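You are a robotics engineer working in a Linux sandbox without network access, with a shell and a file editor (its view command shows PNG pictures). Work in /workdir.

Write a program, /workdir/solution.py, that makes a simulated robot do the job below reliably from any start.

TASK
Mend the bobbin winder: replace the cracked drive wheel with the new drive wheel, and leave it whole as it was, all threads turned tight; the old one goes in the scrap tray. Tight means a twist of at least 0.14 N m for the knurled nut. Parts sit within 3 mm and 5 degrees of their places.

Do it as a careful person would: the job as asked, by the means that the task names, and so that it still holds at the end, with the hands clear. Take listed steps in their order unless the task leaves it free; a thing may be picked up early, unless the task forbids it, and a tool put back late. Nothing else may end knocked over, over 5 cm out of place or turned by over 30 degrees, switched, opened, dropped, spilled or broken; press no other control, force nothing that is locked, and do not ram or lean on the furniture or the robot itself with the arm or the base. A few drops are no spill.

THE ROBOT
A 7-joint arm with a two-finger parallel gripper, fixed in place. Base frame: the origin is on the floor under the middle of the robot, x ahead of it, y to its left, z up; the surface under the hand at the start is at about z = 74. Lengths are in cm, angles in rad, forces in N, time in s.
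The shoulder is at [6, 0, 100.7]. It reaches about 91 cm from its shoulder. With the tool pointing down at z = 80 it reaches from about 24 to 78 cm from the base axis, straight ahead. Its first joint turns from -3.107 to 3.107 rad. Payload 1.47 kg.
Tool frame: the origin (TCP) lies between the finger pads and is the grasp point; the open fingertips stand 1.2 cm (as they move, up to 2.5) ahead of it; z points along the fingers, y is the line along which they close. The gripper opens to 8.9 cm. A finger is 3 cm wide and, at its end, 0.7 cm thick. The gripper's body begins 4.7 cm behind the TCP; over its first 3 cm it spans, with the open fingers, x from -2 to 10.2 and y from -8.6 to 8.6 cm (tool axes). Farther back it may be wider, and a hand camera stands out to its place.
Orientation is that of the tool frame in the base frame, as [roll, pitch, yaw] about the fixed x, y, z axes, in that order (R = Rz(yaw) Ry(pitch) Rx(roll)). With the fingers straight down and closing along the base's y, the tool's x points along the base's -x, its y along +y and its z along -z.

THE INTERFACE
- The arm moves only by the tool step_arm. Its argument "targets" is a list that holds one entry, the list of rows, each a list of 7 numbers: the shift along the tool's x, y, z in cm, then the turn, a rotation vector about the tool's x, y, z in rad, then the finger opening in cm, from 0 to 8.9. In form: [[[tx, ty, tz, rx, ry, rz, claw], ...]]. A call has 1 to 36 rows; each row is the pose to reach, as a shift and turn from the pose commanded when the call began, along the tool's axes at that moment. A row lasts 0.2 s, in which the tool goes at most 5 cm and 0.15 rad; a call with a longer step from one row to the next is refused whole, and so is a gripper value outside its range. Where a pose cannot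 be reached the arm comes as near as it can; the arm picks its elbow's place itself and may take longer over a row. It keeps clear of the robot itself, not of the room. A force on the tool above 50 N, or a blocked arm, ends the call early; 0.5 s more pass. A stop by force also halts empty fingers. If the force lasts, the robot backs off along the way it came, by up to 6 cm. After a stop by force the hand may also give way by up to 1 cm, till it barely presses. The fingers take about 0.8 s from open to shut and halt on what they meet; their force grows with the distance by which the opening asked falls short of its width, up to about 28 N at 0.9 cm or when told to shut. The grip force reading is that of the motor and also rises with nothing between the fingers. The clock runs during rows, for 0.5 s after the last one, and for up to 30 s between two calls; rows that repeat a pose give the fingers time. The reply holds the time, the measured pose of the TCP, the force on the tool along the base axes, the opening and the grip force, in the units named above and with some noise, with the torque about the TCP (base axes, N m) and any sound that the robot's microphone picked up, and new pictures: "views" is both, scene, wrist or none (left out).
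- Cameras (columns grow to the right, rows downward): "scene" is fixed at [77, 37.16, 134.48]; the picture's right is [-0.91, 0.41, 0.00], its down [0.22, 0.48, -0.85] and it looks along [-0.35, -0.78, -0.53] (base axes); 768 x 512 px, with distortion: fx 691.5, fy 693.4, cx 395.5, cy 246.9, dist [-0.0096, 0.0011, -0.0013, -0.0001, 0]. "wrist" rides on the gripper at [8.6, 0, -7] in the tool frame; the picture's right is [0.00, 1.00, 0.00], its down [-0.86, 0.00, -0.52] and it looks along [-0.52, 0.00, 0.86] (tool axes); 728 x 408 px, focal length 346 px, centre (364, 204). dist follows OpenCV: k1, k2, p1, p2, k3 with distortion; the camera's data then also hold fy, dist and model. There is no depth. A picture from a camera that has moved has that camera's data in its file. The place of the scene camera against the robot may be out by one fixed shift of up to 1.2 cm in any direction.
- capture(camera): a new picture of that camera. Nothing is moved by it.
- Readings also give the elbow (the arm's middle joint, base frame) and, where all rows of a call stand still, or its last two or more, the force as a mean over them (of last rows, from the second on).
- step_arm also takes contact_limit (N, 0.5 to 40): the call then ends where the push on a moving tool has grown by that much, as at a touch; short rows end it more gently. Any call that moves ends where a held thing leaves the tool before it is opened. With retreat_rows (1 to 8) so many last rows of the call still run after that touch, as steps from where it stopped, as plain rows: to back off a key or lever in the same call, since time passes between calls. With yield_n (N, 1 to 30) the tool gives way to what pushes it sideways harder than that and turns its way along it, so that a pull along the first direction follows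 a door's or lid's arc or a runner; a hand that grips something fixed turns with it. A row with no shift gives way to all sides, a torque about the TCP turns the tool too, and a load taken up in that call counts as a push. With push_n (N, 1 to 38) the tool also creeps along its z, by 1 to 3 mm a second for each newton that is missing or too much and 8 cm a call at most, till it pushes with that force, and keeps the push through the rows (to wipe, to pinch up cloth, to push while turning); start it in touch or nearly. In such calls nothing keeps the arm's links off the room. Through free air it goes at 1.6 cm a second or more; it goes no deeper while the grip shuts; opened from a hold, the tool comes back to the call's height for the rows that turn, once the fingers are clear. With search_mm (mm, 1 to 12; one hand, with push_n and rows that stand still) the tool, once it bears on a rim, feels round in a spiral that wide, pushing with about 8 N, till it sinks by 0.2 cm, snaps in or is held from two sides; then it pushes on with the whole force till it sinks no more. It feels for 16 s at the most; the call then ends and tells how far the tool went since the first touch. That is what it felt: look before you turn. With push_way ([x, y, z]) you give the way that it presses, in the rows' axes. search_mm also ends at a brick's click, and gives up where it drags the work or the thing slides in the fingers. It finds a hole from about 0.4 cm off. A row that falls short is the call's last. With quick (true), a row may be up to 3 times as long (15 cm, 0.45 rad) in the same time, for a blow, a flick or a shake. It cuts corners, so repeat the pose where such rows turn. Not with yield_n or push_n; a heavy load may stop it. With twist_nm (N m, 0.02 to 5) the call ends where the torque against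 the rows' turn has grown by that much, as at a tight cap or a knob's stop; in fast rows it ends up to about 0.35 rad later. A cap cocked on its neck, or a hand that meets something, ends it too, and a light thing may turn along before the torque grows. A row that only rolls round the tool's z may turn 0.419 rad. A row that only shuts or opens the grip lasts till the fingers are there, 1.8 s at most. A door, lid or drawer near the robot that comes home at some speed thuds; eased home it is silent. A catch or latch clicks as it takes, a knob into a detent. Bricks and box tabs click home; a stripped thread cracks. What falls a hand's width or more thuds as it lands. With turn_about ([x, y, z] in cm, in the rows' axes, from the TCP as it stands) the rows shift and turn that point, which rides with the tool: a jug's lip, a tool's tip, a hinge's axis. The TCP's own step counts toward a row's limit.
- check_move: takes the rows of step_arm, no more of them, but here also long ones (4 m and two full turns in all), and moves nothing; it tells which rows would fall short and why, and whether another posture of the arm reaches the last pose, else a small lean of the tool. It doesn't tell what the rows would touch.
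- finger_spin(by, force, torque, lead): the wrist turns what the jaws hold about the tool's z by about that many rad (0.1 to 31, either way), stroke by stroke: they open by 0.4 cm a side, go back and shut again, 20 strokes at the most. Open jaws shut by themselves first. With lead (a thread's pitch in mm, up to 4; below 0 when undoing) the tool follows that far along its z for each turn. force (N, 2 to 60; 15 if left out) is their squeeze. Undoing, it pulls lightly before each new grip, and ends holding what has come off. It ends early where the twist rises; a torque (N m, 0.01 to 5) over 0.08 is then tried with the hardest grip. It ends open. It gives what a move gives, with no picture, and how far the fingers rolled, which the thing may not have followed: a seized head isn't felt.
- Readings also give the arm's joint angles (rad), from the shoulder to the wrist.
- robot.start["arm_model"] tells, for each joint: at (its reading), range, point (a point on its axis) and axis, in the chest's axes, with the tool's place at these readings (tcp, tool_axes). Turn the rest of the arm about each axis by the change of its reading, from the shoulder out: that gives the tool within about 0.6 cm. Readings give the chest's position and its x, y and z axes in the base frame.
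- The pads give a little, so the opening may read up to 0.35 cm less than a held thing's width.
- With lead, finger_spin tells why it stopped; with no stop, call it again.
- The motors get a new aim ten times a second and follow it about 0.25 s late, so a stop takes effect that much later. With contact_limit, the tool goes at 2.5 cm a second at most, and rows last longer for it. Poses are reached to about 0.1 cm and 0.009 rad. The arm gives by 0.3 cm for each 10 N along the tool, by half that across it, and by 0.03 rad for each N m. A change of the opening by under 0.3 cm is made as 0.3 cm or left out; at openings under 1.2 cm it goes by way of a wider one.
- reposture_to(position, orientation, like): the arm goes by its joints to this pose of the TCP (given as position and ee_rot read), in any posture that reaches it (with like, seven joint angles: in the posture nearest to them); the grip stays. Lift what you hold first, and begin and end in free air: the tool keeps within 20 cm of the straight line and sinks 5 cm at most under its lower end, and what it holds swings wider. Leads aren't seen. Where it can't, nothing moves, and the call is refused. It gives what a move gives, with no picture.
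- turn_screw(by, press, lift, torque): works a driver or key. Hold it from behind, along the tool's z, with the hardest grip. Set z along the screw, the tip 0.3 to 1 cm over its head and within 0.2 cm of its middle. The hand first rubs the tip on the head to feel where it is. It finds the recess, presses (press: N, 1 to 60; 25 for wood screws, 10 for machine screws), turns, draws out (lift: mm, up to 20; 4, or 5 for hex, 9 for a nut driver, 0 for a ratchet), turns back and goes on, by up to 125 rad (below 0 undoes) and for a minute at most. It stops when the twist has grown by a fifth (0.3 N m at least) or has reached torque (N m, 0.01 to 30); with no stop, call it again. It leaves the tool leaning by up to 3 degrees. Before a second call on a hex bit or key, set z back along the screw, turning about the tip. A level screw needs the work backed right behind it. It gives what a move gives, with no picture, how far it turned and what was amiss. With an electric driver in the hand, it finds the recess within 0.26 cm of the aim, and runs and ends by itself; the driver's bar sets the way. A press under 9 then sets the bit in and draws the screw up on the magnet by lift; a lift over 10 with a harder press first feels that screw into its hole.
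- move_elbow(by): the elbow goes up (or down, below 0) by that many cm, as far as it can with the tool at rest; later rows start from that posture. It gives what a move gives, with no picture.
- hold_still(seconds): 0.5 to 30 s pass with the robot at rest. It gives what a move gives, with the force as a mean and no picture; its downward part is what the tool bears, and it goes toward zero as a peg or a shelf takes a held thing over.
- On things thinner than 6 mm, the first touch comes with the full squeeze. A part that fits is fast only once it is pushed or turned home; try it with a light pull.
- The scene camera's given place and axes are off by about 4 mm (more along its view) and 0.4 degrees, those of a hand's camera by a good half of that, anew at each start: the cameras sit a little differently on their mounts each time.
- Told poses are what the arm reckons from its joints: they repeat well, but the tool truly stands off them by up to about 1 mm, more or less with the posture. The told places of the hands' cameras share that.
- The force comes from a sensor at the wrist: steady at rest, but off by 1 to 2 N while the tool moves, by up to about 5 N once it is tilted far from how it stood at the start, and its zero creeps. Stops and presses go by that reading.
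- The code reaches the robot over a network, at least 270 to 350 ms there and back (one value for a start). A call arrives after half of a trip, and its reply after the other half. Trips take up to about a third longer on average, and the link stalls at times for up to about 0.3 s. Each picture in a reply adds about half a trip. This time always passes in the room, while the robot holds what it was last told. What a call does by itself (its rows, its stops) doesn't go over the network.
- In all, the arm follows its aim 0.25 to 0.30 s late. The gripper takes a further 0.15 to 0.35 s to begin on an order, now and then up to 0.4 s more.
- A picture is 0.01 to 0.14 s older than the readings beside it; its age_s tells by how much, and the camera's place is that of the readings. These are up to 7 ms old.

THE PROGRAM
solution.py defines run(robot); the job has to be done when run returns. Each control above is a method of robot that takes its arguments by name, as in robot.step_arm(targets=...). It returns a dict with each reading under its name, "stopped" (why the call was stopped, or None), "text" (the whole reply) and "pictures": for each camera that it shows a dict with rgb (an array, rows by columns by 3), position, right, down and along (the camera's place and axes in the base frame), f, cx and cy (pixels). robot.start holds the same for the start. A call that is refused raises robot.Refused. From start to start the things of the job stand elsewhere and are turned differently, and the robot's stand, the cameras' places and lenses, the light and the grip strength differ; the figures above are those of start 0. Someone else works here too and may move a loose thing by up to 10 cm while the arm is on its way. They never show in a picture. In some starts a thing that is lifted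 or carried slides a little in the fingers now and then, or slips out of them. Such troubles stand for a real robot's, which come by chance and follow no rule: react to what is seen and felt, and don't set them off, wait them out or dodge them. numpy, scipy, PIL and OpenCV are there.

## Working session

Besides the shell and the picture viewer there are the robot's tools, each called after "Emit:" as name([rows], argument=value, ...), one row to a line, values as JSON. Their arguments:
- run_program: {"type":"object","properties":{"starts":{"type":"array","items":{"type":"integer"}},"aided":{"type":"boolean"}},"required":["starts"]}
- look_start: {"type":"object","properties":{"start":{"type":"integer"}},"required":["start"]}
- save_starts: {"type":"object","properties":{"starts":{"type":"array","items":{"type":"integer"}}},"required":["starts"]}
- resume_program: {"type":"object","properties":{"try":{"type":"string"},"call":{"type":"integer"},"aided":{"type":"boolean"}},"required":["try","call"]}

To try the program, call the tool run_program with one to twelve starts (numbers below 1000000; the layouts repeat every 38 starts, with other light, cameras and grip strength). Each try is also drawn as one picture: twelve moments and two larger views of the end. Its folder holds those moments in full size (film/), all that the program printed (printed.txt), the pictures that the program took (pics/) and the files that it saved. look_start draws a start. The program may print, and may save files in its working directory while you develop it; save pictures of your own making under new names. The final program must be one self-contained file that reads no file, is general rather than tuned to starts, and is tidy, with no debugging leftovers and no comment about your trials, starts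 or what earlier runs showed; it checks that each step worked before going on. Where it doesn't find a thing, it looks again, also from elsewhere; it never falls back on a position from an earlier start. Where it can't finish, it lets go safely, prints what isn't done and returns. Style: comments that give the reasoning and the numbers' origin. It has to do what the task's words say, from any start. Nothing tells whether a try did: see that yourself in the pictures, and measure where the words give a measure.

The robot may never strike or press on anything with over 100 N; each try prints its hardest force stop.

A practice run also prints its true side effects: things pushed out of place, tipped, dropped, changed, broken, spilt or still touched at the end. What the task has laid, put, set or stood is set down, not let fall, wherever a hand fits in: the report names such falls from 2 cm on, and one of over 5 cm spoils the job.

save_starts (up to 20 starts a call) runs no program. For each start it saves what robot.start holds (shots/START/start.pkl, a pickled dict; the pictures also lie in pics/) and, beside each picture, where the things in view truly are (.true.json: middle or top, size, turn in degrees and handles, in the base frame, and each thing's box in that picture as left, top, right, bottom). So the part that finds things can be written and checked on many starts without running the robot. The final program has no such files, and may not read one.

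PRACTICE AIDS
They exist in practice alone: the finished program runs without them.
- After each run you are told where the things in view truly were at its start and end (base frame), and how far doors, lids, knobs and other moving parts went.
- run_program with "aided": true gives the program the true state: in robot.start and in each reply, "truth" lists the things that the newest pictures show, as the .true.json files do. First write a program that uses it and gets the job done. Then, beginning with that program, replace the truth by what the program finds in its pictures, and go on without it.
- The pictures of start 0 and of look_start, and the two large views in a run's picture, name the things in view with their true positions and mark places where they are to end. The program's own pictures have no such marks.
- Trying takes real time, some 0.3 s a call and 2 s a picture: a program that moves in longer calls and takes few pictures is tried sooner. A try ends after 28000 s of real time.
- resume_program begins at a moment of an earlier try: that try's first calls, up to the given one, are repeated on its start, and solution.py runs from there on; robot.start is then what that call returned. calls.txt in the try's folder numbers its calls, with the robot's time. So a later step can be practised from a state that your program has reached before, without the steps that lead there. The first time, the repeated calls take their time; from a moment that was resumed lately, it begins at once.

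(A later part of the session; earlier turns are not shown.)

View /workdir/dev/mset.png

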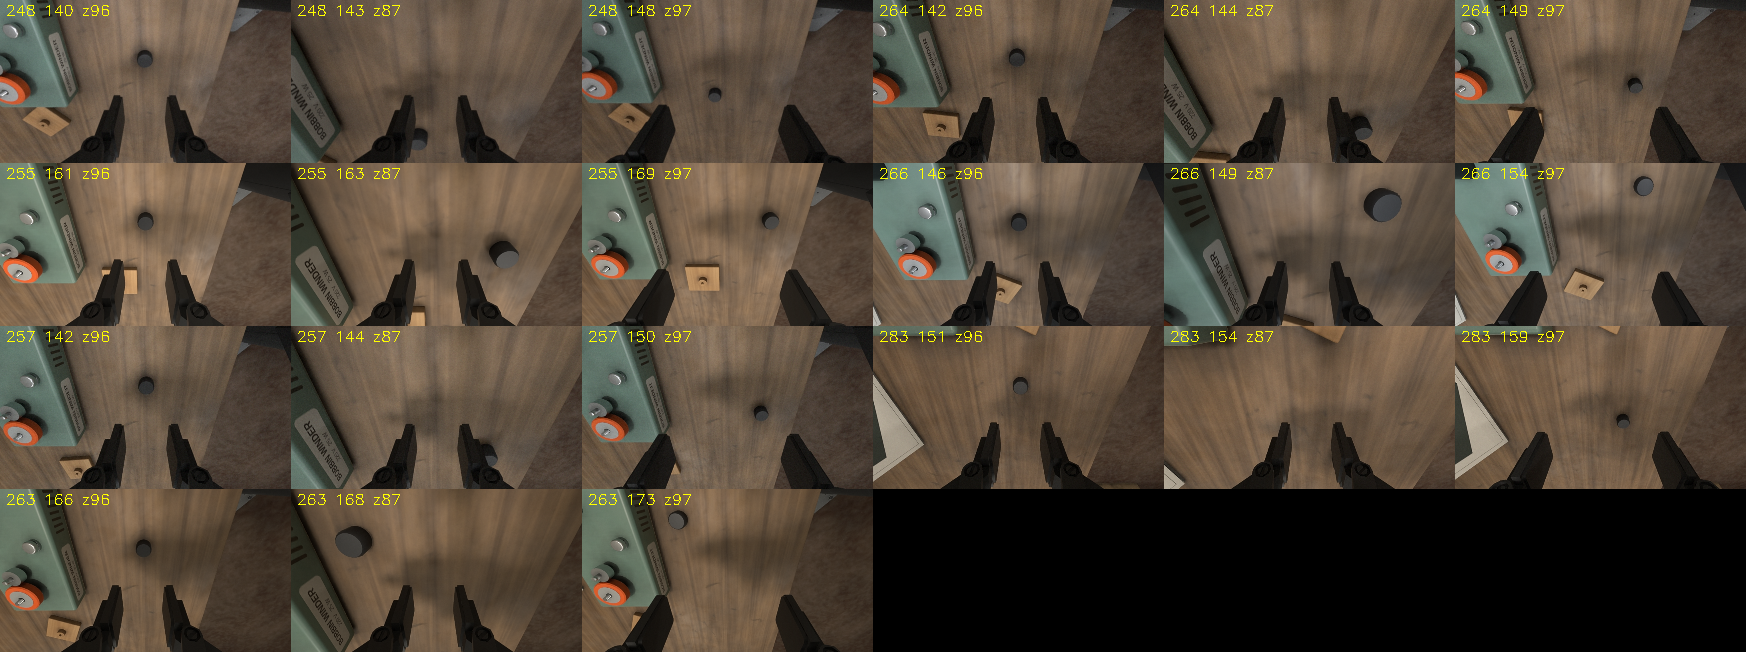

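View /workdir/runs/032_start250/film.png

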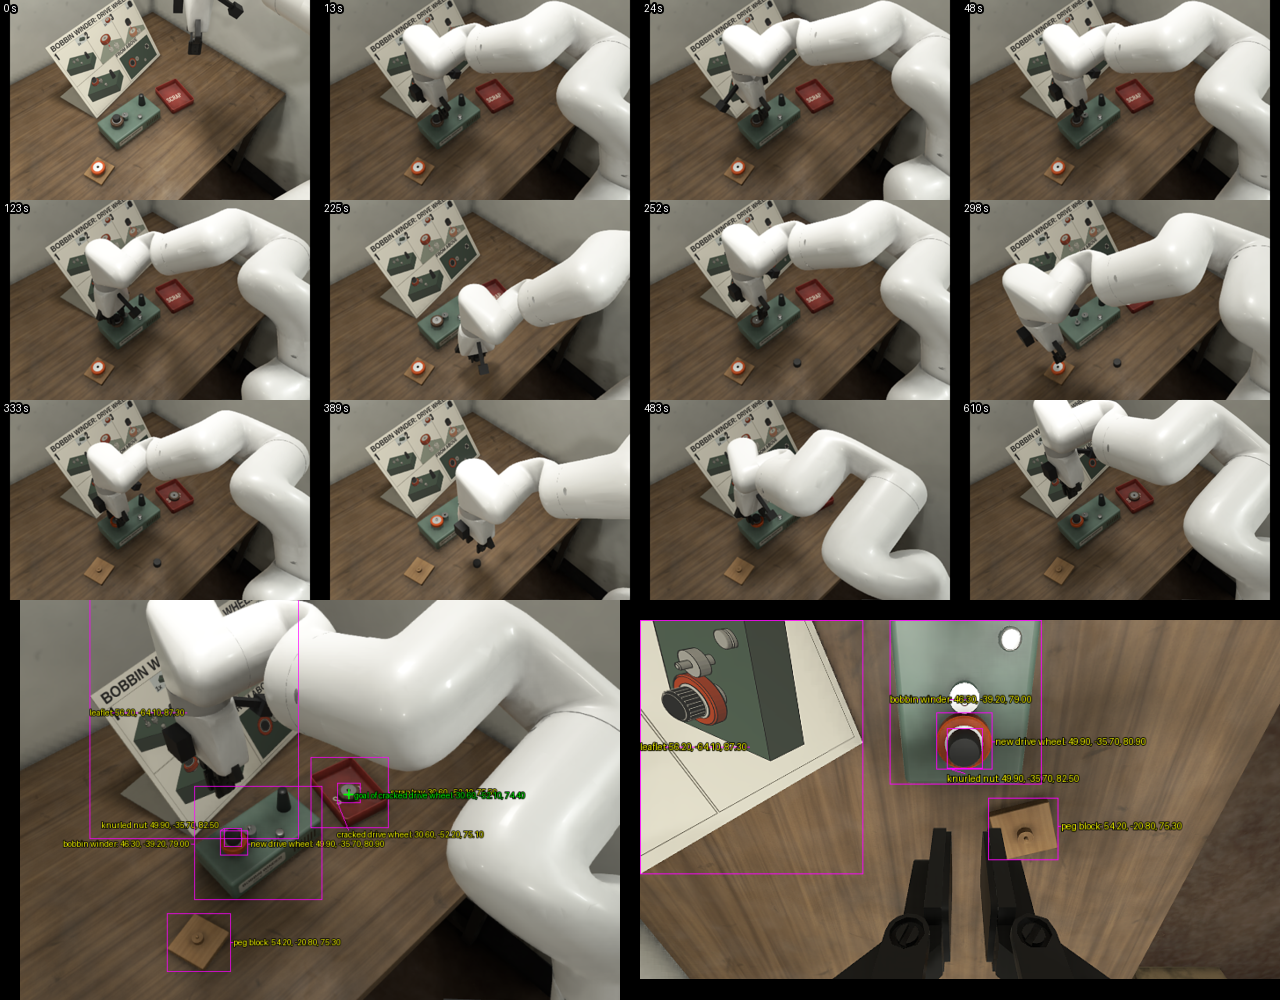

